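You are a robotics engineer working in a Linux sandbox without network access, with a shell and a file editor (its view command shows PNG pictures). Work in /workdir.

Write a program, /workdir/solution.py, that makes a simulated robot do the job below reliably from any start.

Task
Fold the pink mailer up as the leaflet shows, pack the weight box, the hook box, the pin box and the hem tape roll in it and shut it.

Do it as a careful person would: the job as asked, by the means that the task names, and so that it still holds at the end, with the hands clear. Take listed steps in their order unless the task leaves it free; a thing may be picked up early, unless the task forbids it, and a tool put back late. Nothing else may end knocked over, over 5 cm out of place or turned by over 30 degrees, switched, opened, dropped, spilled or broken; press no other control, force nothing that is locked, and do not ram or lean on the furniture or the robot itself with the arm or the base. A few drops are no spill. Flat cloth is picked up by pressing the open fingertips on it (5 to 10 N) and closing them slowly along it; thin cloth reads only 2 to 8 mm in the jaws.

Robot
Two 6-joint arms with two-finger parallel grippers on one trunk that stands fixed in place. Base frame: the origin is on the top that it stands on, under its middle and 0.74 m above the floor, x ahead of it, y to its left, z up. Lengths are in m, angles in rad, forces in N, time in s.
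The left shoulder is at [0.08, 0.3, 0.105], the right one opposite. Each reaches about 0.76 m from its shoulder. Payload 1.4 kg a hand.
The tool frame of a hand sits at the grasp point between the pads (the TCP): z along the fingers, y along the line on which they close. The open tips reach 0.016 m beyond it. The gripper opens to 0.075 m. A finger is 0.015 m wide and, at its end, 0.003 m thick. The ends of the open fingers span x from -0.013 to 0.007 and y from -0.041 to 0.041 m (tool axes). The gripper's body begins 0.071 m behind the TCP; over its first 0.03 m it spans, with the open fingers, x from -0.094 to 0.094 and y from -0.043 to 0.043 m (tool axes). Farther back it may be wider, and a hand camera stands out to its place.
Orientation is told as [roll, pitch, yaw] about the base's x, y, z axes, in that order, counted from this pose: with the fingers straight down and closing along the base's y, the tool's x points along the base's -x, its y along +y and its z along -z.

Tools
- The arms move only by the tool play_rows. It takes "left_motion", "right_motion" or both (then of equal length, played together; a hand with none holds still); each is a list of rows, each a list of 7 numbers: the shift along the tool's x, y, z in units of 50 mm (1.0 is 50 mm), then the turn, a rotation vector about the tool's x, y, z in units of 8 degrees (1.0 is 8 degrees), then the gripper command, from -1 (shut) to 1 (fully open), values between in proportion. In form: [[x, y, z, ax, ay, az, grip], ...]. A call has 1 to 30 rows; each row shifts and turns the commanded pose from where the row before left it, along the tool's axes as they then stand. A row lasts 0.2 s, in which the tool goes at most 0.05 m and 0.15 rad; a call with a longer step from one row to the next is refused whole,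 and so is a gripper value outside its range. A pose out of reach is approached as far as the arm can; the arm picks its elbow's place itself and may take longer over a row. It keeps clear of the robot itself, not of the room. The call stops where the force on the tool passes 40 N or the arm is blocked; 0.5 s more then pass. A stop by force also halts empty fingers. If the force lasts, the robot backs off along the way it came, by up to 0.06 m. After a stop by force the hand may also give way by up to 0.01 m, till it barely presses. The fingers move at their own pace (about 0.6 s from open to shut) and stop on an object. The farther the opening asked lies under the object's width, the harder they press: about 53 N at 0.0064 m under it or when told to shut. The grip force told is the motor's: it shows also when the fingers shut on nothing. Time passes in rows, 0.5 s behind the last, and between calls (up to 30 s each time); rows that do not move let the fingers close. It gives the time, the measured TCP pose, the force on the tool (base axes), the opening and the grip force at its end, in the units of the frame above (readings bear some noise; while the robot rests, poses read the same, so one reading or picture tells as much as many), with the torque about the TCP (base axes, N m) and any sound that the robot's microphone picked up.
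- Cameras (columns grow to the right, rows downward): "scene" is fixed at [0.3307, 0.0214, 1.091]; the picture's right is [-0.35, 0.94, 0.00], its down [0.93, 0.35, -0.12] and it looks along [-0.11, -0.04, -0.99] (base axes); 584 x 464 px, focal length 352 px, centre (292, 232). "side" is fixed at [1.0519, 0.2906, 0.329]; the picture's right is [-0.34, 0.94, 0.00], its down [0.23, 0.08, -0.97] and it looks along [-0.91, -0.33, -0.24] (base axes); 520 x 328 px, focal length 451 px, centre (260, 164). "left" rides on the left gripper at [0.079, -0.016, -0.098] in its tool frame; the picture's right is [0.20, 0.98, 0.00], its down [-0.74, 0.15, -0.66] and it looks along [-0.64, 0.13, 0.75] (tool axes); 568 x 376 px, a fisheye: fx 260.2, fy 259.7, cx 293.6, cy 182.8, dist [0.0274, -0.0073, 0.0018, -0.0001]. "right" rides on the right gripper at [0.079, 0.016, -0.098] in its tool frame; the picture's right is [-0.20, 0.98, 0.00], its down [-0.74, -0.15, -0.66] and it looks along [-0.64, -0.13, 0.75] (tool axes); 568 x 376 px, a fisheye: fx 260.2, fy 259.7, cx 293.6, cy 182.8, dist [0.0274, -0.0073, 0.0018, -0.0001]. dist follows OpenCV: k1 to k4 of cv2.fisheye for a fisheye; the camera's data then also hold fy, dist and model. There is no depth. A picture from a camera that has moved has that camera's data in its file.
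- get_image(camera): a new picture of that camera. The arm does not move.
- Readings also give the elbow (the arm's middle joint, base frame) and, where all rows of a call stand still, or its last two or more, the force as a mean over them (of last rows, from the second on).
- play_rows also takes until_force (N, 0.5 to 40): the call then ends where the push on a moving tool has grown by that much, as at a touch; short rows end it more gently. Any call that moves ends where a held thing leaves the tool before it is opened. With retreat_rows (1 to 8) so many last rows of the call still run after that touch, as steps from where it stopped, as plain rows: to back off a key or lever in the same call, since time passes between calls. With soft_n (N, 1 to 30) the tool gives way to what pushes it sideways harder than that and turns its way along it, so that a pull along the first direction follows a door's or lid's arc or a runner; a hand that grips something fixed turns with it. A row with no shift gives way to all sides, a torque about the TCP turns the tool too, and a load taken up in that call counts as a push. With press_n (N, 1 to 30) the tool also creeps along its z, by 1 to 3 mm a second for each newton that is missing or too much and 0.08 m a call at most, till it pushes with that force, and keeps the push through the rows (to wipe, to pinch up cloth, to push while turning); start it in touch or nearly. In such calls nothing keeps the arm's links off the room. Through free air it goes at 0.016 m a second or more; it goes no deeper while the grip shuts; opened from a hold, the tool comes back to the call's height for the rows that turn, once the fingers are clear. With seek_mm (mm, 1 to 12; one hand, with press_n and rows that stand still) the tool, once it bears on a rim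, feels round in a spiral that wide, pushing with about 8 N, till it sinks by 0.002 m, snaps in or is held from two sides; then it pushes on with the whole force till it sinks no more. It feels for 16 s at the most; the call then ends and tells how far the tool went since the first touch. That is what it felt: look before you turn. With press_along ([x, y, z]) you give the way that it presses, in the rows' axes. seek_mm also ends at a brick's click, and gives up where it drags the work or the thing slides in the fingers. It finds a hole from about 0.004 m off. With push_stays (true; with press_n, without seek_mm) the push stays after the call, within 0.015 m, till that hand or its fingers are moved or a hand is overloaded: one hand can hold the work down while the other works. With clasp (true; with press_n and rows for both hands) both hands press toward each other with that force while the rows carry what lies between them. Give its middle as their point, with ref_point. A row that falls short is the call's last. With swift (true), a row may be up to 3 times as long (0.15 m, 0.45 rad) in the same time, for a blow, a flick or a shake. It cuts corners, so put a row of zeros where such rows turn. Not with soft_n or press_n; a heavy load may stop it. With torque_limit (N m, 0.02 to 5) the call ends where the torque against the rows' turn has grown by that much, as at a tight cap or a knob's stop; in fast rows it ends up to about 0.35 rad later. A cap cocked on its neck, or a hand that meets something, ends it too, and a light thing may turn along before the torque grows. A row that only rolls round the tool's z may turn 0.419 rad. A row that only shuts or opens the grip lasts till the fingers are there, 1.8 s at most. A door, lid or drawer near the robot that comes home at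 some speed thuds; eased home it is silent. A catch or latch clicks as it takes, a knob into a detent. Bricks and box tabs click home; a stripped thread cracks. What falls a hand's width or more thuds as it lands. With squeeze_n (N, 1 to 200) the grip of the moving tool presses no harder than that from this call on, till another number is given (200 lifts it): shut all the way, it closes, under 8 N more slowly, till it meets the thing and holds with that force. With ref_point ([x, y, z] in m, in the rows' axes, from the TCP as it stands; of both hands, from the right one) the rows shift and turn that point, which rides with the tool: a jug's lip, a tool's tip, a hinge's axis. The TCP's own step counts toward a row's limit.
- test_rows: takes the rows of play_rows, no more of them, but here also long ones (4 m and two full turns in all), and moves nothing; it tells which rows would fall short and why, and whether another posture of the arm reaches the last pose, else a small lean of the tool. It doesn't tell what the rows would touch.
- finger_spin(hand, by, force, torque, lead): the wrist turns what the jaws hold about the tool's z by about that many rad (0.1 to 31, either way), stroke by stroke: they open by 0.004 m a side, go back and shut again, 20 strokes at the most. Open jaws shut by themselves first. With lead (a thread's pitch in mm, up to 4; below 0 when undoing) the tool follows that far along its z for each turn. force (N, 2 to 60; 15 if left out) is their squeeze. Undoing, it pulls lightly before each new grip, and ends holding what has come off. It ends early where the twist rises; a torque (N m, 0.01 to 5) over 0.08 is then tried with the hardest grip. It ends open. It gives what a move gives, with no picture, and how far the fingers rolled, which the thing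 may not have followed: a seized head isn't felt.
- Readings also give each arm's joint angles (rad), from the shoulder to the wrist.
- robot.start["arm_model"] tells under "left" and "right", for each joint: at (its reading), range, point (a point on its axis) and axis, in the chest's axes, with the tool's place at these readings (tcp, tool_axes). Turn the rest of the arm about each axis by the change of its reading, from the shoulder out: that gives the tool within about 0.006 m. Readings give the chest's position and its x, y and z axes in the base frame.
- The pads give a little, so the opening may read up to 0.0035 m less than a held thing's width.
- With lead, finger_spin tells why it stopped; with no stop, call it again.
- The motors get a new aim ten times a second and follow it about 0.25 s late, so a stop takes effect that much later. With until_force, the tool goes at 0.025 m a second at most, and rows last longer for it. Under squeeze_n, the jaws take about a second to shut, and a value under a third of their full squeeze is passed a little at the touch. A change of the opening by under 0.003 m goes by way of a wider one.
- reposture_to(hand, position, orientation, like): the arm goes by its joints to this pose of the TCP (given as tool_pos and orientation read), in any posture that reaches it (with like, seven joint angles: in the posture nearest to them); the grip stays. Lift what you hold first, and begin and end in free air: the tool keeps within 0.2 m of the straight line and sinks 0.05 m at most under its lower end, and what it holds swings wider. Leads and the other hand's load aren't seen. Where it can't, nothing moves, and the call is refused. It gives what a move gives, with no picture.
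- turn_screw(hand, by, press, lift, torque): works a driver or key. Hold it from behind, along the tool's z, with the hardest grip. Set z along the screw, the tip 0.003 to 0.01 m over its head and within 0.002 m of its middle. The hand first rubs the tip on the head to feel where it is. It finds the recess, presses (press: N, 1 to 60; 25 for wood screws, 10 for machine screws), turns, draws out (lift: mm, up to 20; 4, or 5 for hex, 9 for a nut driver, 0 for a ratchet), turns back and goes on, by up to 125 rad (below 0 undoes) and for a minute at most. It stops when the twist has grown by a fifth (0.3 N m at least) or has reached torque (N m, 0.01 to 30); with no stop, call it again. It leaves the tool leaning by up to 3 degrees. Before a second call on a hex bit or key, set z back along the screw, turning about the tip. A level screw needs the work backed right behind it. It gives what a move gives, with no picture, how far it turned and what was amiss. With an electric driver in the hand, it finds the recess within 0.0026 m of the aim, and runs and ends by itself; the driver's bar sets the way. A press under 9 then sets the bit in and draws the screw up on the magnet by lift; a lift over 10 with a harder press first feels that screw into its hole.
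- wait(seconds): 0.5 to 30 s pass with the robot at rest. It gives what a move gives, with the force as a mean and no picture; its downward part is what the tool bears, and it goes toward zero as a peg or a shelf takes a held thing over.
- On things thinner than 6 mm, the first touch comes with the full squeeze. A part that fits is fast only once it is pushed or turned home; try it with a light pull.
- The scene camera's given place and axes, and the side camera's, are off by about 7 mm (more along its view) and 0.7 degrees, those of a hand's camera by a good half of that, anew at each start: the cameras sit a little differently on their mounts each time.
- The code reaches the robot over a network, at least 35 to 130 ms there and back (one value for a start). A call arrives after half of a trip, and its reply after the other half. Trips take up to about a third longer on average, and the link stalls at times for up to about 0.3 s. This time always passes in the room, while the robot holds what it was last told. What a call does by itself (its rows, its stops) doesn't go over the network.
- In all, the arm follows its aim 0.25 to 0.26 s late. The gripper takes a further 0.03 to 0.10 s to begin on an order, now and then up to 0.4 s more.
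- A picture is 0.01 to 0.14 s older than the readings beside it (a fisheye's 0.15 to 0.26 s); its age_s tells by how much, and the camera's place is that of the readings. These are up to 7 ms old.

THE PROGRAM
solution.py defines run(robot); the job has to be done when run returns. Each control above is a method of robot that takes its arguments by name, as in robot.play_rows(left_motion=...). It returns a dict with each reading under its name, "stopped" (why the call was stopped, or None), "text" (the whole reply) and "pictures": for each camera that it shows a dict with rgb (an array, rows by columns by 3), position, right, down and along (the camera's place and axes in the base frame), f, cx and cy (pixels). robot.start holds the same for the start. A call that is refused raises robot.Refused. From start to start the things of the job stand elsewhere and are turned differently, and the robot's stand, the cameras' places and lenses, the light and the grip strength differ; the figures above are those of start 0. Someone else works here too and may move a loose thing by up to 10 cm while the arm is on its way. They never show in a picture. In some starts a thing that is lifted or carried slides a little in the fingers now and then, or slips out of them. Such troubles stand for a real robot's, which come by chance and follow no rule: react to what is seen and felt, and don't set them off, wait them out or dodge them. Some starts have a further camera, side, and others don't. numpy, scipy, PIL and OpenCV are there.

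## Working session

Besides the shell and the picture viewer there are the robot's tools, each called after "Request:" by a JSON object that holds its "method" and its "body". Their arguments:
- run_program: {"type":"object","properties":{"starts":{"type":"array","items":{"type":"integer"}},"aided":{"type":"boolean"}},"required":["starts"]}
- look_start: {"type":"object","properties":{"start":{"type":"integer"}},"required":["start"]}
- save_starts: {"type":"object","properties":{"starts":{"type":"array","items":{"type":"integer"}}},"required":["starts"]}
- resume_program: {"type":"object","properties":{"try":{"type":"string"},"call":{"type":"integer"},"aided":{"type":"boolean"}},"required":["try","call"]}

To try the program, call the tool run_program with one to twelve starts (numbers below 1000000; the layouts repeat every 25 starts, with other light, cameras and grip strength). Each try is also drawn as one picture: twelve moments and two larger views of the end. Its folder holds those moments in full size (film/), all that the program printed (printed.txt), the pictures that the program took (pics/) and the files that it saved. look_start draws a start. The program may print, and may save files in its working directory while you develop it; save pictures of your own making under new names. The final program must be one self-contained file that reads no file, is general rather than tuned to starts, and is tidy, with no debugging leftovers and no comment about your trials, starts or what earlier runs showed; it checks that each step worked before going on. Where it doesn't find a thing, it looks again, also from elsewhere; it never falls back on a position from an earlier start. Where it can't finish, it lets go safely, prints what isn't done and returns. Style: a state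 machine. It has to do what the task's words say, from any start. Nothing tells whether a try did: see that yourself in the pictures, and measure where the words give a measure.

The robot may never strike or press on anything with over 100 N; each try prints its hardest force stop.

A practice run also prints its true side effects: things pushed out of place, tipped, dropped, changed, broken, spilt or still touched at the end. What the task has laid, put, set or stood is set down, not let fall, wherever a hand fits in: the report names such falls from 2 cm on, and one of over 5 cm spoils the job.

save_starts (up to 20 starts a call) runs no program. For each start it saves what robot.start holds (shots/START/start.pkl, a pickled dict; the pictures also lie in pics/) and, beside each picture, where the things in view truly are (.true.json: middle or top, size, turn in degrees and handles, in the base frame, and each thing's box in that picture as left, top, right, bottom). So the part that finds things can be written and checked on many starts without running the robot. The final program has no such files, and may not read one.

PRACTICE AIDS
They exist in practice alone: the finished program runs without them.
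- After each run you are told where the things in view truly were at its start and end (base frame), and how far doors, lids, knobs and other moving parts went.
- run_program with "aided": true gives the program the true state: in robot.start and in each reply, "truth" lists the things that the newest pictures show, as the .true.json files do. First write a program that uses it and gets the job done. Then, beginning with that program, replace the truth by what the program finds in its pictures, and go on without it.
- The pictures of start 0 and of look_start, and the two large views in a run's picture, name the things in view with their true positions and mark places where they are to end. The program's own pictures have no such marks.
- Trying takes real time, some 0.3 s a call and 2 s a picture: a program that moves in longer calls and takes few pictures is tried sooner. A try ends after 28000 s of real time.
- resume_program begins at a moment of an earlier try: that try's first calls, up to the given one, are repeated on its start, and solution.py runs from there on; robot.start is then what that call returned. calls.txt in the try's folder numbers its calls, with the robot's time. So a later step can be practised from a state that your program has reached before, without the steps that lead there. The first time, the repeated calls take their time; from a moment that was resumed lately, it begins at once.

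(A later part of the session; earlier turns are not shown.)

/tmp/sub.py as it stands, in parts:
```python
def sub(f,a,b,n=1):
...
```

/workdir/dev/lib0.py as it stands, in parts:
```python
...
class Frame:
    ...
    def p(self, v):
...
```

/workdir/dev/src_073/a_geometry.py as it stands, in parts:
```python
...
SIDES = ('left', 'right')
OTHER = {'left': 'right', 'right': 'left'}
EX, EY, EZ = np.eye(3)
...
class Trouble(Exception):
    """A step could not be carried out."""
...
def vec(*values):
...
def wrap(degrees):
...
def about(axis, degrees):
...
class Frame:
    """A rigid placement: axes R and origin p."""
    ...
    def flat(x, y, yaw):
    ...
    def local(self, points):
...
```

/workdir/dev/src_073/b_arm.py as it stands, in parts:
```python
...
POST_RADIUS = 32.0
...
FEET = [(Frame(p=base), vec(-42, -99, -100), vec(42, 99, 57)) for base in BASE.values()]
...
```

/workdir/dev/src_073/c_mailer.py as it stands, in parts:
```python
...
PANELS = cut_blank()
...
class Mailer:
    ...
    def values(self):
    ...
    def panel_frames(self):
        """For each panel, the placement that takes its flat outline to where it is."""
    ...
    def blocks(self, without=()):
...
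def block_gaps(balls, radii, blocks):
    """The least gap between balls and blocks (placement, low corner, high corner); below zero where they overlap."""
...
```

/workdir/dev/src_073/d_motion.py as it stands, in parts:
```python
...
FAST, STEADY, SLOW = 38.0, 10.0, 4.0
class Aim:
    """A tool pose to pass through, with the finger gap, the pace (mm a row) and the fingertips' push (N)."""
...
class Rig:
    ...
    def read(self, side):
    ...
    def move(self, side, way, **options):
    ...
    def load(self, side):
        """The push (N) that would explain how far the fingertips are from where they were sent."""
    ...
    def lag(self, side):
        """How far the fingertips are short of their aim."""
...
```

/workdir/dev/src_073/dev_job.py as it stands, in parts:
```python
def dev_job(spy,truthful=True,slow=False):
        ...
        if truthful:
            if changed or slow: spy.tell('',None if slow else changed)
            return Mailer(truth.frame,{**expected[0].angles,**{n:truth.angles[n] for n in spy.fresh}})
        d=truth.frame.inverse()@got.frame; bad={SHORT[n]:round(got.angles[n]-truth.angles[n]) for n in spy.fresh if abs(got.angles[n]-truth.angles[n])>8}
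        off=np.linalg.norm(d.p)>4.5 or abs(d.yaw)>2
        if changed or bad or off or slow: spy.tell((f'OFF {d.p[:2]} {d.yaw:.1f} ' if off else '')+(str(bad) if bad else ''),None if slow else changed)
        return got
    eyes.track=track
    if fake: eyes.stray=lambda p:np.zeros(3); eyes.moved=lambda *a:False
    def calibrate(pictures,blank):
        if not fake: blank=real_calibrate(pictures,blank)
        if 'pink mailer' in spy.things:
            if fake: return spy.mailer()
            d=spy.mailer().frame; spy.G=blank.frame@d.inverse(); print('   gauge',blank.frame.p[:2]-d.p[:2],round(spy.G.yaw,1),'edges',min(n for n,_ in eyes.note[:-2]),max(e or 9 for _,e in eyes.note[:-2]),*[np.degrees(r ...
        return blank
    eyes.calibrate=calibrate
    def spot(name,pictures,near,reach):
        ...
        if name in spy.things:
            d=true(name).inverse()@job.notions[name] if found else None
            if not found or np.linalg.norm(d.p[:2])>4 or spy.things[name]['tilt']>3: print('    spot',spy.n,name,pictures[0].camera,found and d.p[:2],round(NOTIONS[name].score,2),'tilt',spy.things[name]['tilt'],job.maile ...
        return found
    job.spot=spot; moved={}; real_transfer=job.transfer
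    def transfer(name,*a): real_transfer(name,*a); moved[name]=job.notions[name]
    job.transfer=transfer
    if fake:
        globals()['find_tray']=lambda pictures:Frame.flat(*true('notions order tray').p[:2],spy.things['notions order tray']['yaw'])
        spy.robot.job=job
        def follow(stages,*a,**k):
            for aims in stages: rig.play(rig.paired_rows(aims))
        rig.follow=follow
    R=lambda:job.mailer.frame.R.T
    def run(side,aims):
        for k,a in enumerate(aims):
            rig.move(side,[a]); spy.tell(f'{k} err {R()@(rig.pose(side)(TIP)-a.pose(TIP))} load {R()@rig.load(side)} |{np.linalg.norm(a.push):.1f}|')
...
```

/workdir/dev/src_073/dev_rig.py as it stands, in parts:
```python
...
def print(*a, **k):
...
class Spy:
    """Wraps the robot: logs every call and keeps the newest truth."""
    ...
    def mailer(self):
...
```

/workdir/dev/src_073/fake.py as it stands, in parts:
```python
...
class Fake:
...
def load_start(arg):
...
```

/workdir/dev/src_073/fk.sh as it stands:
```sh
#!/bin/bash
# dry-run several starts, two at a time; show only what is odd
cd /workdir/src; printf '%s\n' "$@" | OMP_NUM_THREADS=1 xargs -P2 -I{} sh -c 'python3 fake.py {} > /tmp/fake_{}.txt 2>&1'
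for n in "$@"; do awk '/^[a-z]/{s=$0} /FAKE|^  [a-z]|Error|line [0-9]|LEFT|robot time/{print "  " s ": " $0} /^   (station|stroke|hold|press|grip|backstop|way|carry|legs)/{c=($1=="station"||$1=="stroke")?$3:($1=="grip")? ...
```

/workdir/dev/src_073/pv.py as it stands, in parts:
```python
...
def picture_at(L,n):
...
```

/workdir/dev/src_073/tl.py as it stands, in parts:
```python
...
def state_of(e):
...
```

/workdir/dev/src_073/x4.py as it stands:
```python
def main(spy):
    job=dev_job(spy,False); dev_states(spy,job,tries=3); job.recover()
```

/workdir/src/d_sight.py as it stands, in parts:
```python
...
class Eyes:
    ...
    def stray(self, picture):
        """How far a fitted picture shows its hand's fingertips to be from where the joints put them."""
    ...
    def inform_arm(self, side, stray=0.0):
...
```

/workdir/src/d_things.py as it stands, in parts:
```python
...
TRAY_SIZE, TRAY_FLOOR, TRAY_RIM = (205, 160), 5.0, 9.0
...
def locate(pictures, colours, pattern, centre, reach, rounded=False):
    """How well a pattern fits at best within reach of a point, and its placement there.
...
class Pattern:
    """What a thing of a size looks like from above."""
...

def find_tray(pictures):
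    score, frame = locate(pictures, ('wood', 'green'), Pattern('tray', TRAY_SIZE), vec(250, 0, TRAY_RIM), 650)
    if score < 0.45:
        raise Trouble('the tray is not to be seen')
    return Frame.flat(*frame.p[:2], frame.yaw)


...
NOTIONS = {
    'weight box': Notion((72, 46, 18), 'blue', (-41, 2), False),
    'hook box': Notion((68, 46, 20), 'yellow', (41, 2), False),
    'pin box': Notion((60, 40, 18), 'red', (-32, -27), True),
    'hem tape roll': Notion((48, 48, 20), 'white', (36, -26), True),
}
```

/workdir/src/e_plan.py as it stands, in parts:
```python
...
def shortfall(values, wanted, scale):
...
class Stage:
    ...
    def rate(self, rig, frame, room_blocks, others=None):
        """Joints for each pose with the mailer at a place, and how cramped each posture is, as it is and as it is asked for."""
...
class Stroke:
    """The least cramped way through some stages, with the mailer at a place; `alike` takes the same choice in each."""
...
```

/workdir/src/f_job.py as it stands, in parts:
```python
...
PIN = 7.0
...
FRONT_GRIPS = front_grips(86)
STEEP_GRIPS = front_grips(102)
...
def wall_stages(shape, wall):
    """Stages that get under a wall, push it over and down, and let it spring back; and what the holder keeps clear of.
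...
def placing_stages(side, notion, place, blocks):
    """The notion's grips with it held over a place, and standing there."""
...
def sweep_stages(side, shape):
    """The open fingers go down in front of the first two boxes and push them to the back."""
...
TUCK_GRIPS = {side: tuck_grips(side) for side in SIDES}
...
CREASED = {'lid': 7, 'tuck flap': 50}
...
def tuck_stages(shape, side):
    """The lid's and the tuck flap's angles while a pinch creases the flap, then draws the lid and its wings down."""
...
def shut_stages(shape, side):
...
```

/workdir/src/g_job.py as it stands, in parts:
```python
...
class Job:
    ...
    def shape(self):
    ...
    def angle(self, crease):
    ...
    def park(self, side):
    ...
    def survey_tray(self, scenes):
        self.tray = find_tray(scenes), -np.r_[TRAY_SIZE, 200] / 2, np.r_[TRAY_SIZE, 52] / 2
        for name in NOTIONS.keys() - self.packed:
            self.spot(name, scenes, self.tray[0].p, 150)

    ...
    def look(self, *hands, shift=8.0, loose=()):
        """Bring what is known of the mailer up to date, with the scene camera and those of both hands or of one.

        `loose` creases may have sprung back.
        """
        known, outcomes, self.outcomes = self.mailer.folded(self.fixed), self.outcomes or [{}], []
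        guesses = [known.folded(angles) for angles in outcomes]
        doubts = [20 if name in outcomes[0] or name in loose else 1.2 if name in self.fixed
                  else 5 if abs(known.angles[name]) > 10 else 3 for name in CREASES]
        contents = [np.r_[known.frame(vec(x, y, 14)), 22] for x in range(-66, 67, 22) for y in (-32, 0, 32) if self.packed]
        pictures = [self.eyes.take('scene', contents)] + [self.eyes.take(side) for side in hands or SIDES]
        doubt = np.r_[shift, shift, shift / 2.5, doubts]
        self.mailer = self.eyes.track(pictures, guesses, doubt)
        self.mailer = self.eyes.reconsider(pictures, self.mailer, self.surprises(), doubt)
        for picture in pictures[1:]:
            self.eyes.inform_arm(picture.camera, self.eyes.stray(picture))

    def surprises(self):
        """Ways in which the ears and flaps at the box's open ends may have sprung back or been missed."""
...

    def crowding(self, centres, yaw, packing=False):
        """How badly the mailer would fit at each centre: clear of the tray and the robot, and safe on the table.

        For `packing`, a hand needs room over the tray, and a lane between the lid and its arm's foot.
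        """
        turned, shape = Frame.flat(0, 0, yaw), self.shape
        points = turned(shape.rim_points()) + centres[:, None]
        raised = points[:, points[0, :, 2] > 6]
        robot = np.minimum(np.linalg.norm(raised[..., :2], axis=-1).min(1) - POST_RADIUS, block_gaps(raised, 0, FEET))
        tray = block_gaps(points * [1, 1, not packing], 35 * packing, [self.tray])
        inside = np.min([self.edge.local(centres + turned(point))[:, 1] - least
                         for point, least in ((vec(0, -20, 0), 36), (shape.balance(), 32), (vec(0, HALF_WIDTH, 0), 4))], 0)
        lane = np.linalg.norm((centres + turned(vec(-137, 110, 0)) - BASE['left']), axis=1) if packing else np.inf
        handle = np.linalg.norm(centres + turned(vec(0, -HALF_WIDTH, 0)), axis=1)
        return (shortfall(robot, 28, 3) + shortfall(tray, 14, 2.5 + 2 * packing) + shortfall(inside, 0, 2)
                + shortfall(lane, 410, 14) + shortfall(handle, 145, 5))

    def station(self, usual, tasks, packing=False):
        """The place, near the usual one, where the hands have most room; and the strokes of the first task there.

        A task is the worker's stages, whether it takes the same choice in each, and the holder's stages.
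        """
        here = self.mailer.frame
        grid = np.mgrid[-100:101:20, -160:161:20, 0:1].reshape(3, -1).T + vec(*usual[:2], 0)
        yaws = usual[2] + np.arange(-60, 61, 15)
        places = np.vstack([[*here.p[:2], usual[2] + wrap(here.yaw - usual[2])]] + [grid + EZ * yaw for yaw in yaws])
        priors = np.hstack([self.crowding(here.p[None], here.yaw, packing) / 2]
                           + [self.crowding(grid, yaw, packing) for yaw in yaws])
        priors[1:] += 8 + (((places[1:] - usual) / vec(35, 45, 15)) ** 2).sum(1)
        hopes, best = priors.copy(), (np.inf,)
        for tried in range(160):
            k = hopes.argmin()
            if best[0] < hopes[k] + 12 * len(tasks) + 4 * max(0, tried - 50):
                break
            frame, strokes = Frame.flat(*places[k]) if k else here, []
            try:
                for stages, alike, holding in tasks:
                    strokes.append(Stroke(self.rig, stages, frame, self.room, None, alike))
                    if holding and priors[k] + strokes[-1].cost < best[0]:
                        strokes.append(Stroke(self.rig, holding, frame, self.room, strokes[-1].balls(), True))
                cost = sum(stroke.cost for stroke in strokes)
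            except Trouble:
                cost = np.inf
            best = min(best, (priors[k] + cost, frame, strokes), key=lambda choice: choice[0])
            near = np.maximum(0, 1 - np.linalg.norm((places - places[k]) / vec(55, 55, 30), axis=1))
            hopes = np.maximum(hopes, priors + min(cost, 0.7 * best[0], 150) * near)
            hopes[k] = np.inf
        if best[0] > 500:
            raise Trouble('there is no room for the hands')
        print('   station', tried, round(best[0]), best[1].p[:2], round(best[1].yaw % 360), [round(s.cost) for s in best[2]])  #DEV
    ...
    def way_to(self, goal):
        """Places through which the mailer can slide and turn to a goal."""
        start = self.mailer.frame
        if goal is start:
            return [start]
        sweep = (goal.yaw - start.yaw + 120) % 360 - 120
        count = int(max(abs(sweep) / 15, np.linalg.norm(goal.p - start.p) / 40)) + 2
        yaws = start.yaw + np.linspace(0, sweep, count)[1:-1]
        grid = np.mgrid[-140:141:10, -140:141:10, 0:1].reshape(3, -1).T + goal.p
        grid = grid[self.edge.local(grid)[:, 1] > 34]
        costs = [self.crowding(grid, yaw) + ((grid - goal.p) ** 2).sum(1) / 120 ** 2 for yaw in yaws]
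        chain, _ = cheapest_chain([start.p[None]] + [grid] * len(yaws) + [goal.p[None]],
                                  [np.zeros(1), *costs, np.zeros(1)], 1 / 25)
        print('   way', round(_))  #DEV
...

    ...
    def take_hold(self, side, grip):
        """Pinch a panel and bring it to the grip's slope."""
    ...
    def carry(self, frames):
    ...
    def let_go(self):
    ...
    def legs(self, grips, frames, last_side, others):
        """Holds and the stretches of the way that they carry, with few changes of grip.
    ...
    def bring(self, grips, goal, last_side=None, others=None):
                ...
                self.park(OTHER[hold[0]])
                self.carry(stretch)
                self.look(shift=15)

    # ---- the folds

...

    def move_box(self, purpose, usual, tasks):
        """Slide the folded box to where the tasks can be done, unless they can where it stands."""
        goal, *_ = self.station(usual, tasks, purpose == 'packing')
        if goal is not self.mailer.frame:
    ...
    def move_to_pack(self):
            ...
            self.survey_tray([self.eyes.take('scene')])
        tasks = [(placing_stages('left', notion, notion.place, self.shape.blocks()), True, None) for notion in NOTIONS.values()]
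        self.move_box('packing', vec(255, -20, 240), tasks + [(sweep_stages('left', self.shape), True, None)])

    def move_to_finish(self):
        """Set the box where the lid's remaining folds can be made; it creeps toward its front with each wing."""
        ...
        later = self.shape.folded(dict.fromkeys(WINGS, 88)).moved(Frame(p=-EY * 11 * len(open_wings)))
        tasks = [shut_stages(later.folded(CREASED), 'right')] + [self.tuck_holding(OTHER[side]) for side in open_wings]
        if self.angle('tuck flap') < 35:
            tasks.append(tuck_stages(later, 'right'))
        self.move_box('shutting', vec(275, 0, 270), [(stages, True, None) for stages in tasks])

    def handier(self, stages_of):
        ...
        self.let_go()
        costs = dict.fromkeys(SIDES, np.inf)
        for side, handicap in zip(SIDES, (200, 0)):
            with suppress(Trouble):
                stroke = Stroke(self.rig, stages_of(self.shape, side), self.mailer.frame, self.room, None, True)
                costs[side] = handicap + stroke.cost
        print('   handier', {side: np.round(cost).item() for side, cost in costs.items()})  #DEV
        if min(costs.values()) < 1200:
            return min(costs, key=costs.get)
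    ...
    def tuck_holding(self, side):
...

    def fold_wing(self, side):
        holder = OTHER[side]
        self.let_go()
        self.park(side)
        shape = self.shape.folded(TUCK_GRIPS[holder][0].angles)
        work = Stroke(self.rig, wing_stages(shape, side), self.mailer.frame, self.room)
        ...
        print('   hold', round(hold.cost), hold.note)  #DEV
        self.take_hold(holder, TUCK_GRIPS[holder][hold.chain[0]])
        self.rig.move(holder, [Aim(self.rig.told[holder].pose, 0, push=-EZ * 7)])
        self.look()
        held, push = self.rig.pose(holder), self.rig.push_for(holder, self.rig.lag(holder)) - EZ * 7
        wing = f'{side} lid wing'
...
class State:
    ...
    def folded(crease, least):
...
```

```bash
cd /workdir/src; cat > /tmp/ed.py <<'E'
exec(open('/tmp/sub.py').read())
G='/workdir/src/g_job.py'
sub(G,'''    def station(self, usual, tasks, packing=False):''','''    def effort(self, stages, frame):
        """How cramped, at best, a stroke is that takes the same choice in each stage."""
        return sum(stage.rate(self.rig, frame, self.room)[1] for stage in stages).min()

    def station(self, usual, tasks, later=(), packing=False):''')
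sub(G,'''        A task is the worker's stages, whether it takes the same choice in each, and the holder's stages.
''','''        A task is the worker's stages, whether it takes the same choice in each, and the holder's stages.
        Room for `later` stages is welcome, but the mailer can be moved again for them.
''')
sub(G,"hopes[k] + 12 * len(tasks) + 4","hopes[k] + 12 * (len(tasks) + len(later)) + 4")
sub(G,"                cost = sum(stroke.cost for stroke in strokes)\n","                cost = sum(stroke.cost for stroke in strokes) + sum(min(40, self.effort(stages, frame)) for stages in later)\n")
sub(G,'''    def move_box(self, purpose, usual, tasks):''','''    def move_box(self, purpose, usual, tasks, later=()):''')
sub(G,"self.station(usual, tasks, purpose == 'packing')","self.station(usual, [(stages, True, None) for stages in tasks], later, purpose == 'packing')")
sub(G,'''        tasks = [(placing_stages('left', notion, notion.place, self.shape.blocks()), True, None) for notion in NOTIONS.values()]
        self.move_box('packing', vec(255, -20, 240), tasks + [(sweep_stages('left', self.shape), True, None)])
''','''        tasks = [placing_stages('left', notion, notion.place, self.shape.blocks()) for notion in NOTIONS.values()]
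        self.move_box('packing', vec(255, -20, 240), tasks + [sweep_stages('left', self.shape)])
''')
sub(G,'''        tasks = [shut_stages(later.folded(CREASED), 'right')] + [self.tuck_holding(OTHER[side]) for side in open_wings]
        if self.angle('tuck flap') < 35:
            tasks.append(tuck_stages(later, 'right'))
        self.move_box('shutting', vec(275, 0, 270), [(stages, True, None) for stages in tasks])
''','''        holding = [self.tuck_holding(OTHER[side]) for side in open_wings]
        closing = [tuck_stages(later, 'right')] * (self.angle('tuck flap') < 35) + [shut_stages(later.folded(CREASED), 'right')]
        self.move_box('shutting', vec(275, 0, 270), holding or closing, closing if holding else ())
''')
sub(G,'''        costs = dict.fromkeys(SIDES, np.inf)
        for side, handicap in zip(SIDES, (200, 0)):
            with suppress(Trouble):
                stroke = Stroke(self.rig, stages_of(self.shape, side), self.mailer.frame, self.room, None, True)
                costs[side] = handicap + stroke.cost
''','''        costs = {side: handicap + self.effort(stages_of(self.shape, side), self.mailer.frame)
                 for side, handicap in zip(SIDES, (200, 0))}
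''')
sub(G,"if min(costs.values()) < 1200:","if min(costs.values()) < 450:")
sub(G,'''    def fold_wing(self, side):
        holder = OTHER[side]
        self.let_go()
        self.park(side)
''','''    def hold_lid(self, side):
        """Stand the lid upright by its tuck flap, clear of the hand that will fold a wing, and bear down on it.

        The springy lid shoves the box forward, so the hand goes after it.
        """
        holder = OTHER[side]
        self.let_go()
        if self.effort(self.tuck_holding(holder), self.mailer.frame) > 200:
            self.move_to_finish()
        self.park(side)
''')
sub(G,'''        self.take_hold(holder, TUCK_GRIPS[holder][hold.chain[0]])
        self.rig.move(holder, [Aim(self.rig.told[holder].pose, 0, push=-EZ * 7)])
        self.look()
''','''        grip = TUCK_GRIPS[holder][hold.chain[0]]
        self.take_hold(holder, grip)
        for _ in range(3):
            upright = self.mailer.frame @ Frame(p=-EY * 4) @ grip.pose
            self.rig.move(holder, [Aim(self.rig.told[holder].pose, 0, push=-EZ * PIN), Aim(upright, 0, SLOW, -EZ * PIN)])
            self.look(loose=('lid', 'tuck flap'))
            if self.angle('lid') > -6:
                break

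    def fold_wing(self, side):
        holder = OTHER[side]
        self.hold_lid(side)
''')
sub(G,"self.rig.lag(holder)) - EZ * 7","self.rig.lag(holder)) - EZ * PIN")
E
python3 /tmp/ed.py; ./mk.sh x4.py >/dev/null; ls /tmp/fk_*@2.pkl; cat > /tmp/s4.py <<'E'
import sys; args=sys.argv[1:]; sys.argv=['x']; __name__='x'
exec(open('/workdir/src/fake.py').read())
for a in args:
    f=Fake(load_start(a)); f.name='x'; spy=Spy(f); job=dev_job(spy,False); self=job
    stages, holding = wall_stages(self.shape, 'back wall')
    goal, *_ = self.station(vec(215, -75, 230), [(stages, False, [holding])])
    t=time.time(); way=self.way_to(goal); t=time.time()-t; self.legs(FRONT_GRIPS+STEEP_GRIPS,way,None,None)
    rim=np.vstack([fr(np.vstack([np.linspace(a,b,30) for a,b in zip(PANELS[n].outline,np.roll(PANELS[n].outline,-1,0))])) for n,fr in self.shape.panel_frames().items()])
    out=[]
    for A,B in zip(way,way[1:]):
        h=vec(0,-64,0); g=[]
        for s in np.linspace(0,1,6):
            yaw=A.yaw+wrap(B.yaw-A.yaw)*s; R=about(EZ,yaw); Fr=Frame(R,A(h)*(1-s)+B(h)*s-R@h); P=Fr(rim); up=P[P[:,2]>6]
            g.append([block_gaps(P,0,[self.tray]),np.linalg.norm(up[:,:2],axis=1).min()-POST_RADIUS,block_gaps(up,0,FEET),self.edge.local(Fr.p)[1],np.linalg.norm(Fr(h))])
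        out.append([A.yaw%360,*A.p[:2],*np.min(g,0)])
    out=np.array(out); print(a,'t',round(t,1),'min tray/post/feet/edge/handle',out[:,3:].min(0).round().tolist(),'tray at',self.tray[0].p[:2].round().tolist(),'yaw of min',out[out[:,3].argmin(),0].round())
    if len(args)==1: print(out.round().astype(int))
E
python3 /tmp/s4.py 073_start100:81; python3 /tmp/s4.py 8@2 9@2 18@2 0@2 12@2 17@2 | grep -vE "^   (legs|way)"
```

```text
/tmp/fk_0@2.pkl
/tmp/fk_11@2.pkl
/tmp/fk_12@2.pkl
/tmp/fk_16@2.pkl
/tmp/fk_17@2.pkl
/tmp/fk_18@2.pkl
/tmp/fk_1@2.pkl
/tmp/fk_2@2.pkl
/tmp/fk_3@2.pkl
/tmp/fk_4@2.pkl
/tmp/fk_6@2.pkl
/tmp/fk_7@2.pkl
/tmp/fk_8@2.pkl
/tmp/fk_9@2.pkl
   station 51 56 [195. -35.] 245 [25, 17]
   way 48
   legs 60.0 [('left', '32>-160 c-6', [-50.0, -57.0, 35.0], 11), ('right', '16>165 c1', [-50.0, -67.0, 36.0], 5)]
073_start100:81 t 0.3 min tray/post/feet/edge/handle [-7.0, 23.0, 8.0, 76.0, 137.0] tray at [400.0, 230.0] yaw of min 202.0
[[  43  181 -138   59   36   34   76  285]
 [  57  195 -105   30   58   70   90  279]
 [  72  205  -65   16   64   52  111  278]
 [  86  215  -25   14   48   30  132  280]
 [ 100  235    5   18   26   26  139  298]
 [ 115  255   45   15   23   26  154  321]
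 [ 129  275   75   18   34   13  147  344]
 [ 144  295   75   27  112    8  118  345]
 [ 158  305   45   22  164   24  111  303]
 [ 173  285   15    9   92   75  104  262]
 [ 187  265  -15   12   46  132   97  222]
 [ 202  245  -45   -7   40  134   97  177]
 [ 216  215  -55   12   48  102  111  156]
 [ 231  205  -45   10   75   73  125  137]]
   station 57 82 [ 175. -115.] 230 [36, 36]
8@2 t 0.2 min tray/post/feet/edge/handle [15.0, 23.0, 40.0, 71.0, 146.0] tray at [324.0, 191.0] yaw of min 216.0
   station 58 162 [ 155. -135.] 230 [74, 66]
9@2 t 0.3 min tray/post/feet/edge/handle [-15.0, 23.0, 27.0, 62.0, 142.0] tray at [365.0, 154.0] yaw of min 45.0
   station 53 74 [175. -95.] 230 [31, 31]
18@2 t 0.2 min tray/post/feet/edge/handle [14.0, 25.0, 60.0, 70.0, 137.0] tray at [408.0, 160.0] yaw of min 216.0
   station 40 48 [195. -35.] 245 [22, 12]
0@2 t 0.3 min tray/post/feet/edge/handle [12.0, 25.0, 54.0, 70.0, 137.0] tray at [402.0, 228.0] yaw of min 231.0
   station 52 61 [195. -75.] 245 [31, 13]
12@2 t 0.3 min tray/post/feet/edge/handle [3.0, 29.0, 38.0, 71.0, 145.0] tray at [402.0, 207.0] yaw of min 231.0
   station 56 79 [175. -75.] 230 [28, 33]
17@2 t 0.3 min tray/post/feet/edge/handle [3.0, 24.0, 65.0, 70.0, 130.0] tray at [347.0, 241.0] yaw of min 216.0
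```

```bash
cd /workdir/src; cat > /tmp/ed.py <<'E'
exec(open('/tmp/sub.py').read())
G='/workdir/src/g_job.py'
sub(G,"def crowding(self, centres, yaw, packing=False):","def crowding(self, centres, yaw, packing=False, passing=False):")
sub(G,"""        For `packing`, a hand needs room over the tray, and a lane between the lid and its arm's foot.
""","""        For `packing`, a hand needs room over the tray, and a lane between the lid and its arm's foot.
        In `passing`, the mailer may stray from its way, so the tray gets a wider berth.
""")
sub(G,"shortfall(tray, 14, 2.5 + 2 * packing)","shortfall(tray, 14 + 18 * passing, 2.5 + 2 * (packing or passing))")
sub(G,"abs(sweep) / 15, np.linalg.norm(goal.p - start.p) / 40)","abs(sweep) / 6.5, np.linalg.norm(goal.p - start.p) / 18)")
sub(G,"self.crowding(grid, yaw) + ((grid - goal.p) ** 2).sum(1) / 120 ** 2","self.crowding(grid, yaw, passing=True) + ((grid - goal.p) ** 2).sum(1) / 120 ** 2")
sub(G,"np.zeros(1)], 1 / 25)","np.zeros(1)], 1 / 14)")
E
python3 /tmp/ed.py; ./mk.sh x4.py >/dev/null;  python3 /tmp/s4.py 073_start100:81; python3 /tmp/s4.py 8@2 9@2 18@2 0@2 12@2 17@2 3@2 1@2 6@2 4@2 11@2 | grep -vE "^   (station|way)" | cut -c1-200
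```

```text
   station 51 56 [195. -35.] 245 [25, 17]
   way 110
   legs 60.0 [('left', '32>-160 c-6', [-50.0, -57.0, 35.0], 25), ('right', '32>-160 c-6', [-50.0, -57.0, 35.0], 9)]
073_start100:81 t 0.6 min tray/post/feet/edge/handle [12.0, 30.0, 13.0, 76.0, 137.0] tray at [400.0, 230.0] yaw of min 239.0
[[  43  181 -138   87   36   34   76  287]
 [  49  185 -125   67   49   56   82  277]
 [  55  185 -105   53   59   75   97  267]
 [  62  185  -85   42   68   87  111  260]
 [  68  185  -65   33   74   85  125  254]
 [  74  185  -45   33   79   71  139  252]
 [  81  185  -35   32   84   52  146  252]
 [  87  195  -25   32   76   38  146  260]
 [  93  205  -15   32   76   35  146  268]
 [ 100  205    5   44   66   32  161  269]
 [ 106  215   25   36   55   32  168  280]
 [ 112  225   45   33   43   27  175  293]
 [ 119  235   55   32   32   27  175  304]
 [ 125  245   75   31   30   31  175  318]
 [ 131  265   85   29   34   19  161  338]
 [ 138  285   85   27   66   23  147  354]
 [ 144  295   75   21  112   20  133  356]
 [ 150  305   65   21  158   13  111  356]
 [ 156  315   45   26  213   26  104  335]
 [ 163  305   25   40  177   45   97  314]
 [ 169  295    5   42  140   66   90  294]
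 [ 175  285  -15   30  100   89   90  266]
 [ 182  265  -25   30   63  102   97  238]
 [ 188  245  -35   35   40  117  104  220]
 [ 194  235  -45   27   32  142   97  202]
 [ 201  225  -65   22   32  139   97  177]
 [ 207  205  -75   31   37  122  104  161]
 [ 213  195  -75   35   50  113  111  155]
 [ 220  195  -65   35   59   95  118  150]
 [ 226  195  -65   33   77   77  118  147]
 [ 232  195  -65   24   96   69  118  142]
 [ 239  195  -55   12   97   69  125  137]]
   legs 60.0 [('left', '32>-160 c-6', [50.0, -57.0, 35.0], 14), ('right', '16>165 c1', [-50.0, -67.0, 36.0], 17)]
8@2 t 0.6 min tray/post/feet/edge/handle [19.0, 28.0, 40.0, 71.0, 144.0] tray at [324.0, 191.0] yaw of min 224.0
   legs 60.0 [('left', '32>-160 c-6', [-50.0, -57.0, 35.0], 19), ('right', '16>165 c1', [-50.0, -67.0, 36.0], 12)]
9@2 t 0.5 min tray/post/feet/edge/handle [-15.0, 29.0, 27.0, 69.0, 141.0] tray at [365.0, 154.0] yaw of min 45.0
   legs 60.0 [('left', '32>-160 c-6', [-50.0, -57.0, 35.0], 21), ('right', '16>165 c1', [-50.0, -67.0, 36.0], 10)]
18@2 t 0.5 min tray/post/feet/edge/handle [17.0, 24.0, 59.0, 70.0, 137.0] tray at [408.0, 160.0] yaw of min 224.0
   legs 60.0 [('left', '32>-160 c-6', [-50.0, -57.0, 35.0], 23), ('right', '4>90 c0', [-50.0, -67.0, 36.0], 10)]
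0@2 t 0.6 min tray/post/feet/edge/handle [12.0, 24.0, 54.0, 70.0, 137.0] tray at [402.0, 228.0] yaw of min 239.0
   legs 60.0 [('left', '32>-160 c-6', [-50.0, -57.0, 35.0], 22), ('right', '30>173 c2', [-50.0, -67.0, 36.0], 11)]
12@2 t 0.5 min tray/post/feet/edge/handle [3.0, 27.0, 36.0, 69.0, 144.0] tray at [402.0, 207.0] yaw of min 239.0
   legs 60.0 [('left', '32>-160 c-6', [-50.0, -57.0, 35.0], 23), ('right', '32>-160 c-6', [-50.0, -57.0, 35.0], 8)]
17@2 t 0.6 min tray/post/feet/edge/handle [14.0, 27.0, 65.0, 70.0, 130.0] tray at [347.0, 241.0] yaw of min 224.0
   legs 60.0 [('left', '32>-160 c-6', [-50.0, -57.0, 35.0], 22), ('right', '16>165 c1', [-50.0, -67.0, 36.0], 11)]
3@2 t 0.7 min tray/post/feet/edge/handle [22.0, 27.0, 38.0, 70.0, 145.0] tray at [356.0, 274.0] yaw of min 239.0
   legs 60.0 [('left', '32>-160 c-6', [-50.0, -57.0, 35.0], 25), ('right', '32>-160 c-6', [-50.0, -57.0, 35.0], 8)]
1@2 t 0.5 min tray/post/feet/edge/handle [13.0, 27.0, 68.0, 70.0, 141.0] tray at [368.0, 313.0] yaw of min 239.0
   legs 60.0 [('left', '32>-160 c-6', [-50.0, -57.0, 35.0], 25), ('right', '32>-160 c-6', [-50.0, -57.0, 35.0], 8)]
6@2 t 0.5 min tray/post/feet/edge/handle [36.0, 30.0, 77.0, 70.0, 138.0] tray at [422.0, 337.0] yaw of min 219.0
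   legs 4.0 [('left', '12>-90 c0', [-50.0, -57.0, 35.0], 32)]
4@2 t 0.5 min tray/post/feet/edge/handle [28.0, 26.0, 27.0, 70.0, 155.0] tray at [529.0, 265.0] yaw of min 51.0
   legs 60.0 [('left', '30>173 c2', [-50.0, -67.0, 36.0], 19), ('left', '4>90 c180', [-50.0, -67.0, 36.0], 7)]
11@2 t 0.5 min tray/post/feet/edge/handle [103.0, 28.0, 58.0, 70.0, 140.0] tray at [121.0, 525.0] yaw of min 90.0
```

```bash
cd /workdir/src; cat > /tmp/tr2.py <<'E'
import sys; args=sys.argv[1:]; sys.argv=['x']; __name__='x'; exec(open('/workdir/src/pv.py').read())
for run in args:
    L=load(run); out=[]; t0=time.time(); seen=set()
    for e in L:
        if e['name']!='get_image' or 'scene' not in e['r']['pictures']: continue
        num=e['state']['spy']['number']
        if not 2<=num<=8 or e['n']%3: continue
        st,rig,m,t=state_of(e); p,_,_=picture_at(L,e['n']); T=st['job']['tray'][0]; th=st['spy']['things']['notions order tray']; P=st['spy']['G'](np.array(th['centre'])*1e3)
        s,f=locate([p],('wood','green'),Pattern('tray',TRAY_SIZE),T.p+EZ*TRAY_RIM,120)
        out.append((round(s,2),int(np.linalg.norm((f.p-P)[:2])),int(wrap(2*(f.yaw-th['yaw']))/2)))
    print(run,round((time.time()-t0)/len(out),2),sorted(set(out)))
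E
python3 /tmp/tr2.py 073_100 073_108 073_117 073_118 073_112 073_114
```

```text
073_100 0.25 [(0.24, 6, 0), (0.58, 4, 0), (0.64, 4, -1), (0.67, 4, 0), (0.8, 38, -17), (0.81, 4, -1), (0.81, 38, -17), (0.83, 4, 0), (0.83, 40, -18), (0.84, 3, 0)]
073_108 0.23 [(0.34, 28, 89), (0.54, 3, 0), (0.66, 3, 0), (0.84, 3, 0), (0.85, 3, 0), (0.86, 3, 0), (0.87, 3, 0), (0.89, 3, 0)]
073_117 0.23 [(0.62, 4, 0), (0.83, 4, 0), (0.85, 4, 0), (0.87, 4, 0)]
073_118 0.23 [(0.49, 3, 0), (0.58, 0, -1), (0.59, 0, -1), (0.63, 0, -1), (0.83, 4, 0), (0.84, 1, -2), (0.84, 4, 0)]
073_112 0.23 [(0.5, 1, 0), (0.78, 10, -4), (0.88, 3, 0), (0.89, 3, 0)]
073_114 0.24 [(0.61, 2, 0), (0.64, 2, 0), (0.87, 2, 0)]
```

```bash
cd /workdir/src; cat > /tmp/ed.py <<'E'
exec(open('/tmp/sub.py').read())
G='/workdir/src/g_job.py'; T='/workdir/src/d_things.py'
sub(T,'''def find_tray(pictures):
    score, frame = locate(pictures, ('wood', 'green'), Pattern('tray', TRAY_SIZE), vec(250, 0, TRAY_RIM), 650)
    if score < 0.45:
        raise Trouble('the tray is not to be seen')
    return Frame.flat(*frame.p[:2], frame.yaw)
''','''def find_tray(pictures, near, reach, least=0.45):
    """The tray as a block, with room for what lies on it."""
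    score, frame = locate(pictures, ('wood', 'green'), Pattern('tray', TRAY_SIZE), near + EZ * TRAY_RIM, reach)
    if score < least:
        raise Trouble('the tray is not to be seen')
    return Frame.flat(*frame.p[:2], frame.yaw), -np.r_[TRAY_SIZE, 200] / 2, np.r_[TRAY_SIZE, 52] / 2
''')
sub(G,"self.tray = find_tray(scenes), -np.r_[TRAY_SIZE, 200] / 2, np.r_[TRAY_SIZE, 52] / 2","self.tray = find_tray(scenes, EX * 250, 650)")
sub(G,'''                self.carry(stretch)
                self.look(shift=15)
''','''                self.carry(stretch)
                with suppress(Trouble):
                    self.tray = find_tray([self.look(shift=15)], self.tray[0].p, 120, 0.56)
''')
sub(G,'''            self.eyes.inform_arm(picture.camera, self.eyes.stray(picture))
''','''            self.eyes.inform_arm(picture.camera, self.eyes.stray(picture))
        return pictures[0]
''')
sub(G,"`loose` creases may have sprung back.\n","`loose` creases may have sprung back. Returns the scene picture.\n")
sub(G,'''                with suppress(Trouble):
                    self.tray = find_tray([self.look(shift=15)], self.tray[0].p, 120, 0.56)
''','''                scene = self.look(shift=15)
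                with suppress(Trouble):
                    self.tray = find_tray([scene], self.tray[0].p, 120, 0.56)
''')
D='/workdir/src/dev_job.py'
sub(D,"globals()['find_tray']=lambda pictures:Frame.flat(*true('notions order tray').p[:2],spy.things['notions order tray']['yaw'])","globals()['find_tray']=lambda *a:(Frame.flat(*true('notions order tray').p[:2],spy.things['notions order tray']['yaw']),-np.r_[TRAY_SIZE, 200] / 2, np.r_[TRAY_SIZE, 52] / 2)")
sub(D,"if fake: eyes.stray=","if fake: eyes.reconsider=lambda p,m,*a:m; eyes.stray=")
E
python3 /tmp/ed.py; ./mk.sh x4.py; time ./fk.sh 8 9 18 0 4 12 11 17 1 6 073_start108:387 073_start118:389
```

```text
 fold up the back wall: station 57 82 [ 175. -115.] 230 [36, 36]
 fold in the right front ear: way 284
 fold in the left front ear: way 83
 fold in the left front ear: FAKE: robot gap 10, table gap 50 ('left', 1, 20, [[123.0, -72.0, 51.0], [341.0, -290.0, 201.0]]) ['<lambda>', 'fold_ear',
 fold in the left back ear: way 79
 roll in the left wall: way 72
 fold the right lid wing: FAKE: out of reach left [-0.66, 0.61, 0.44, 1.51, 0.51, 0.44]
 fold the right lid wing: FAKE: out of reach left [-0.64, 0.63, 0.39, 1.51, 0.54, 0.53]
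 fold the right lid wing: FAKE: out of reach left [-0.62, 0.65, 0.34, 1.51, 0.57, 0.62]
 fold the right lid wing: FAKE: out of reach left [-0.6, 0.66, 0.3, 1.51, 0.61, 0.71]
 fold the right lid wing: FAKE: out of reach left [-0.58, 0.68, 0.25, 1.51, 0.64, 0.8]
 fold the right lid wing: FAKE: out of reach left [-0.57, 0.68, 0.25, 1.5, 0.65, 0.83]
 fold the tuck flap: stroke left 116 0 0 0 8 59 15 2 33 0 0 75>-91 c112 | 75>-
 shut the lid: LEFT []
 shut the lid: 8 robot time 657 cpu 52.1 tests 7
 fold up the back wall: station 58 162 [ 155. -135.] 230 [74, 66]
 fold up the back wall: FAKE: robot gap -2, table gap 71 ('both', 3, 21, [[178.0, -242.0, 49.0], [339.0, -290.0, 205.0]]) ['raise_back_wall', 'bring',
 fold up the back wall: stroke right 74 0 0 0 5 19 4 2 11 1 1 1 0 3 6 36>72 c138 
 fold in the right front ear: way 403
 fold in the right front ear: legs 177.0 [('right', '16>165 c1', [50.0, -67.0, 36.0], 1
 roll in the left wall: station 53 88 [270. -85.] 285 [74, 0]
 roll in the left wall: stroke left 71 1 26 0 0 0 0 0 0 0 0 1 1 56>-60 c-155 | 55
 set the box between the arms: station 31 81 [275. -80.] 270 [0, 2]
 fold the tuck flap: stroke right 157 3 3 7 18 37 20 12 47 8 2 75>91 c67 | 75>
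 shut the lid: LEFT []
 shut the lid: 9 robot time 646 cpu 46.6 tests 15
 fold up the back wall: station 53 74 [175. -95.] 230 [31, 31]
 fold in the right front ear: way 269
 shut the lid: LEFT []
 shut the lid: 18 robot time 635 cpu 48.3 tests 13
 shut the lid: LEFT []
 shut the lid: 0 robot time 637 cpu 41.6 tests 2
 pack the pin box: carry 114 [48, 45, 45, 45, 45, 73, 101, 115, 129, 115, 11
 shut the lid: LEFT []
 shut the lid: 4 robot time 624 cpu 55.9 tests 6
 fold in the right front ear: way 142
 shut the lid: LEFT []
 shut the lid: 12 robot time 669 cpu 58.9 tests 1
 fold up the front wall: press 490 490 24>-30 c-125
 fold up the front wall: FAKE: robot gap 38, table gap -4 ('both', 0, 5, [[197.0, 159.0, -18.0], [258.0, 111.0, 15.0]]) ['raise_front_wall', 'fold_wal
 fold the right lid wing: FAKE: out of reach left [-0.57, 0.63, 0.4, 1.51, 0.56, 0.59]
 fold the right lid wing: FAKE: out of reach left [-0.55, 0.65, 0.35, 1.51, 0.6, 0.68]
 fold the right lid wing: FAKE: out of reach left [-0.53, 0.67, 0.31, 1.51, 0.63, 0.77]
 fold the right lid wing: FAKE: out of reach left [-0.51, 0.69, 0.26, 1.51, 0.66, 0.86]
 fold the right lid wing: FAKE: out of reach left [-0.5, 0.69, 0.25, 1.5, 0.68, 0.91]
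 fold the right lid wing: FAKE: out of reach left [-0.56, 0.64, 0.44, 1.42, 0.64, 0.84]
 shut the lid: LEFT []
 shut the lid: 11 robot time 724 cpu 59.9 tests 2
 fold up the back wall: station 56 79 [175. -75.] 230 [28, 33]
 fold up the back wall: press 84 84 24>-100 c35
 fold in the right front ear: way 288
 fold in the left front ear: way 95
 shut the lid: LEFT []
 shut the lid: 17 robot time 669 cpu 52.2 tests 5
 pack the hook box: carry 97 [50, 45, 45, 45, 45, 45, 59, 73, 87, 101, 115, 1
 pack the hem tape roll: carry 90 [50, 45, 45, 45, 45, 45, 45, 45, 45, 45, 59, 73,
 shut the lid: LEFT []
 shut the lid: 1 robot time 626 cpu 49.7 tests 5
 shut the lid: LEFT []
 shut the lid: 6 robot time 630 cpu 53.2 tests 2
 set the box between the arms: station 34 74 [235. -80.] 270 [0, 0]
 fold the tuck flap: stroke left 116 0 0 0 8 59 15 2 33 0 0 75>-91 c112 | 75>-
 shut the lid: LEFT []
 shut the lid: 073_start108:387 robot time 761 cpu 8.7 tests 0
 fold the right lid wing: FAKE: out of reach left [-0.44, 0.75, 0.43, 1.52, 0.65, 0.77]
 fold the right lid wing: FAKE: out of reach left [-0.42, 0.79, 0.36, 1.52, 0.69, 0.86]
 fold the right lid wing: FAKE: out of reach left [-0.4, 0.83, 0.28, 1.52, 0.72, 0.95]
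 fold the right lid wing: FAKE: out of reach left [-0.39, 0.85, 0.24, 1.52, 0.75, 1.03]
 shut the lid: LEFT []
 shut the lid: 073_start118:389 robot time 758 cpu 6.6 tests 0
real	4m32.619s
user	8m49.568s
sys	0m3.055s
```

```bash
cd /workdir/src; ls -la; wc -l *.py; cat fk.sh; cat final.sh; cat mk.sh
```

```text
total 1260
drwxr-xr-x 2 agent agent   4096 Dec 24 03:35 .
drwxr-xr-x 9 agent agent   4096 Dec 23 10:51 ..
-rw-r--r-- 1 agent agent   2606 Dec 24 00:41 a_geometry.py
-rw-r--r-- 1 agent agent    832 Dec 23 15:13 ang.py
-rw-r--r-- 1 agent agent   7383 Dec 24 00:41 b_arm.py
-rw-r--r-- 1 agent agent   5963 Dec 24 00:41 c_mailer.py
-rw-r--r-- 1 agent agent 272086 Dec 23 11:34 calib.pkl
-rw-r--r-- 1 agent agent 615312 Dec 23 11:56 calib2.pkl
-rw-r--r-- 1 agent agent  81095 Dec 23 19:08 camposes.pkl
-rw-r--r-- 1 agent agent  15182 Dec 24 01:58 d_motion.py
-rw-r--r-- 1 agent agent  22556 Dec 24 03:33 d_sight.py
-rw-r--r-- 1 agent agent   7717 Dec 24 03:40 d_things.py
-rw-r--r-- 1 agent agent   5121 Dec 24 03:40 dev_job.py
-rw-r--r-- 1 agent agent   5127 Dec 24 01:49 dev_rig.py
-rw-r--r-- 1 agent agent   6225 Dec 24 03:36 e_plan.py
-rw-r--r-- 1 agent agent  15996 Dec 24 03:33 f_job.py
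-rw-r--r-- 1 agent agent   4034 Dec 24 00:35 fake.py
-rwxr-xr-x 1 agent agent    149 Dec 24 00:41 final.sh
-rwxr-xr-x 1 agent agent    547 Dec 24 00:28 fk.sh
-rw-r--r-- 1 agent agent  45024 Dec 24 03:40 g_job.py
-rw-r--r-- 1 agent agent    711 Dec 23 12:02 lg.py
-rw-r--r-- 1 agent agent   1183 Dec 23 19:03 lib.py
-rwxr-xr-x 1 agent agent    825 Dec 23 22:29 mk.sh
-rwxr-xr-x 1 agent agent    279 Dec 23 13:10 o.sh
-rwxr-xr-x 1 agent agent    656 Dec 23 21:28 oo.sh
-rw-r--r-- 1 agent agent      0 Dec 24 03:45 out.txt
-rw-r--r-- 1 agent agent    788 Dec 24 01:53 pv.py
-rw-r--r-- 1 agent agent   1006 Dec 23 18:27 t.py
-rw-r--r-- 1 agent agent    520 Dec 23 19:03 t1.py
-rw-r--r-- 1 agent agent    776 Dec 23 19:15 t10.py
-rw-r--r-- 1 agent agent   1955 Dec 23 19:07 t2.py
-rw-r--r-- 1 agent agent    457 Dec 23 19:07 t3.py
-rw-r--r-- 1 agent agent   1970 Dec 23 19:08 t4.py
-rw-r--r-- 1 agent agent   2461 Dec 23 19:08 t5.py
-rw-r--r-- 1 agent agent   2008 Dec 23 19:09 t6.py
-rw-r--r-- 1 agent agent    756 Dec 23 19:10 t7.py
-rw-r--r-- 1 agent agent   1051 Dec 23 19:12 t8.py
-rw-r--r-- 1 agent agent   1193 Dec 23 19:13 t9.py
-rw-r--r-- 1 agent agent   2303 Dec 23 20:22 te.py
-rw-r--r-- 1 agent agent   1396 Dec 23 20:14 tl.py
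-rw-r--r-- 1 agent agent   4593 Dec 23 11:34 v0.py
-rw-r--r-- 1 agent agent    693 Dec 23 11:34 v1.py
-rw-r--r-- 1 agent agent   1863 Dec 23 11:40 v2.py
-rw-r--r-- 1 agent agent   2034 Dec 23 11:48 v3.py
-rw-r--r-- 1 agent agent    219 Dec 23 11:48 v4.py
-rw-r--r-- 1 agent agent   1780 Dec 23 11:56 v5.py
-rw-r--r-- 1 agent agent   1879 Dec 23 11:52 x1.py
-rw-r--r-- 1 agent agent   1258 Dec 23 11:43 x2.py
-rw-r--r-- 1 agent agent   1330 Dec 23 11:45 x3.py
-rw-r--r-- 1 agent agent     86 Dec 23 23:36 x4.py
-rw-r--r-- 1 agent agent     84 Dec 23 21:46 x5.py
-rw-r--r-- 1 agent agent    165 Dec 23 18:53 x6.py
-rw-r--r-- 1 agent agent    153 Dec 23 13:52 x7.py
   105 a_geometry.py
    10 ang.py
   148 b_arm.py
   134 c_mailer.py
   303 d_motion.py
   378 d_sight.py
   145 d_things.py
    69 dev_job.py
    78 dev_rig.py
   124 e_plan.py
   307 f_job.py
    50 fake.py
   831 g_job.py
     9 lg.py
    18 lib.py
    14 pv.py
    13 t.py
     7 t1.py
    13 t10.py
    27 t2.py
     8 t3.py
    30 t4.py
    35 t5.py
    31 t6.py
    11 t7.py
    13 t8.py
    13 t9.py
    27 te.py
    15 tl.py
    70 v0.py
     9 v1.py
    29 v2.py
    36 v3.py
     4 v4.py
    27 v5.py
    22 x1.py
    17 x2.py
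    20 x3.py
     2 x4.py
     2 x5.py
     4 x6.py
     4 x7.py
  3212 total
#!/bin/bash
# dry-run several starts, two at a time; show only what is odd
cd /workdir/src; printf '%s\n' "$@" | OMP_NUM_THREADS=1 xargs -P2 -I{} sh -c 'python3 fake.py {} > /tmp/fake_{}.txt 2>&1'
for n in "$@"; do awk '/^[a-z]/{s=$0} /FAKE|^  [a-z]|Error|line [0-9]|LEFT|robot time/{print "  " s ": " $0} /^   (station|stroke|hold|press|grip|backstop|way|carry|legs)/{c=($1=="station"||$1=="stroke")?$3:($1=="grip")?$(NF-2):$2; if (c>70+60*($1=="legs")) print "  " s ":" substr($0,1,60)}' /tmp/fake_$n.txt | sed -E 's/ +/ /g' | cut -c1-150; done
#!/bin/bash
# the clean program
cd /workdir/src; cat [a-z]_*.py | grep -v '#DEV$' > ${1:-../solution.py}; python3 -m py_compile ${1:-../solution.py}
#!/bin/bash
# mk.sh xN.py [RUN CALL]...
cd /workdir/src; cat [a-z]_*.py dev_rig.py dev_job.py $1 > ../solution.py; shift
[ -n "$1" ] && python3 - "$@" >> ../solution.py <<'EOP'
import sys,pickle,glob,numpy as np
print('STATES = []')
for run,n in zip(sys.argv[1::2],sys.argv[2::2]):
    L=pickle.load(open(glob.glob(f'../runs/{run}*/log.pkl')[0],'rb')); e=[e for e in L if e['n']==int(n)][0]
    e['state']['job']['mailer']=[x for x in L if x['n']==int(n)+1][0]['state']['job']['mailer']
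    lens={c:{**{k:np.asarray(v).tolist() for k,v in d.items() if k!='rgb'},'shape':list(np.shape(d['rgb']))} for c,d in L[0]['r']['pictures'].items()}
    print('STATES.append(',repr({**e['state'],'lens':lens,'last':{k:np.asarray(v).tolist() for k,v in e['last'].items() if k!='arm_model'}}),')')
EOP
python3 -m py_compile ../solution.py
```

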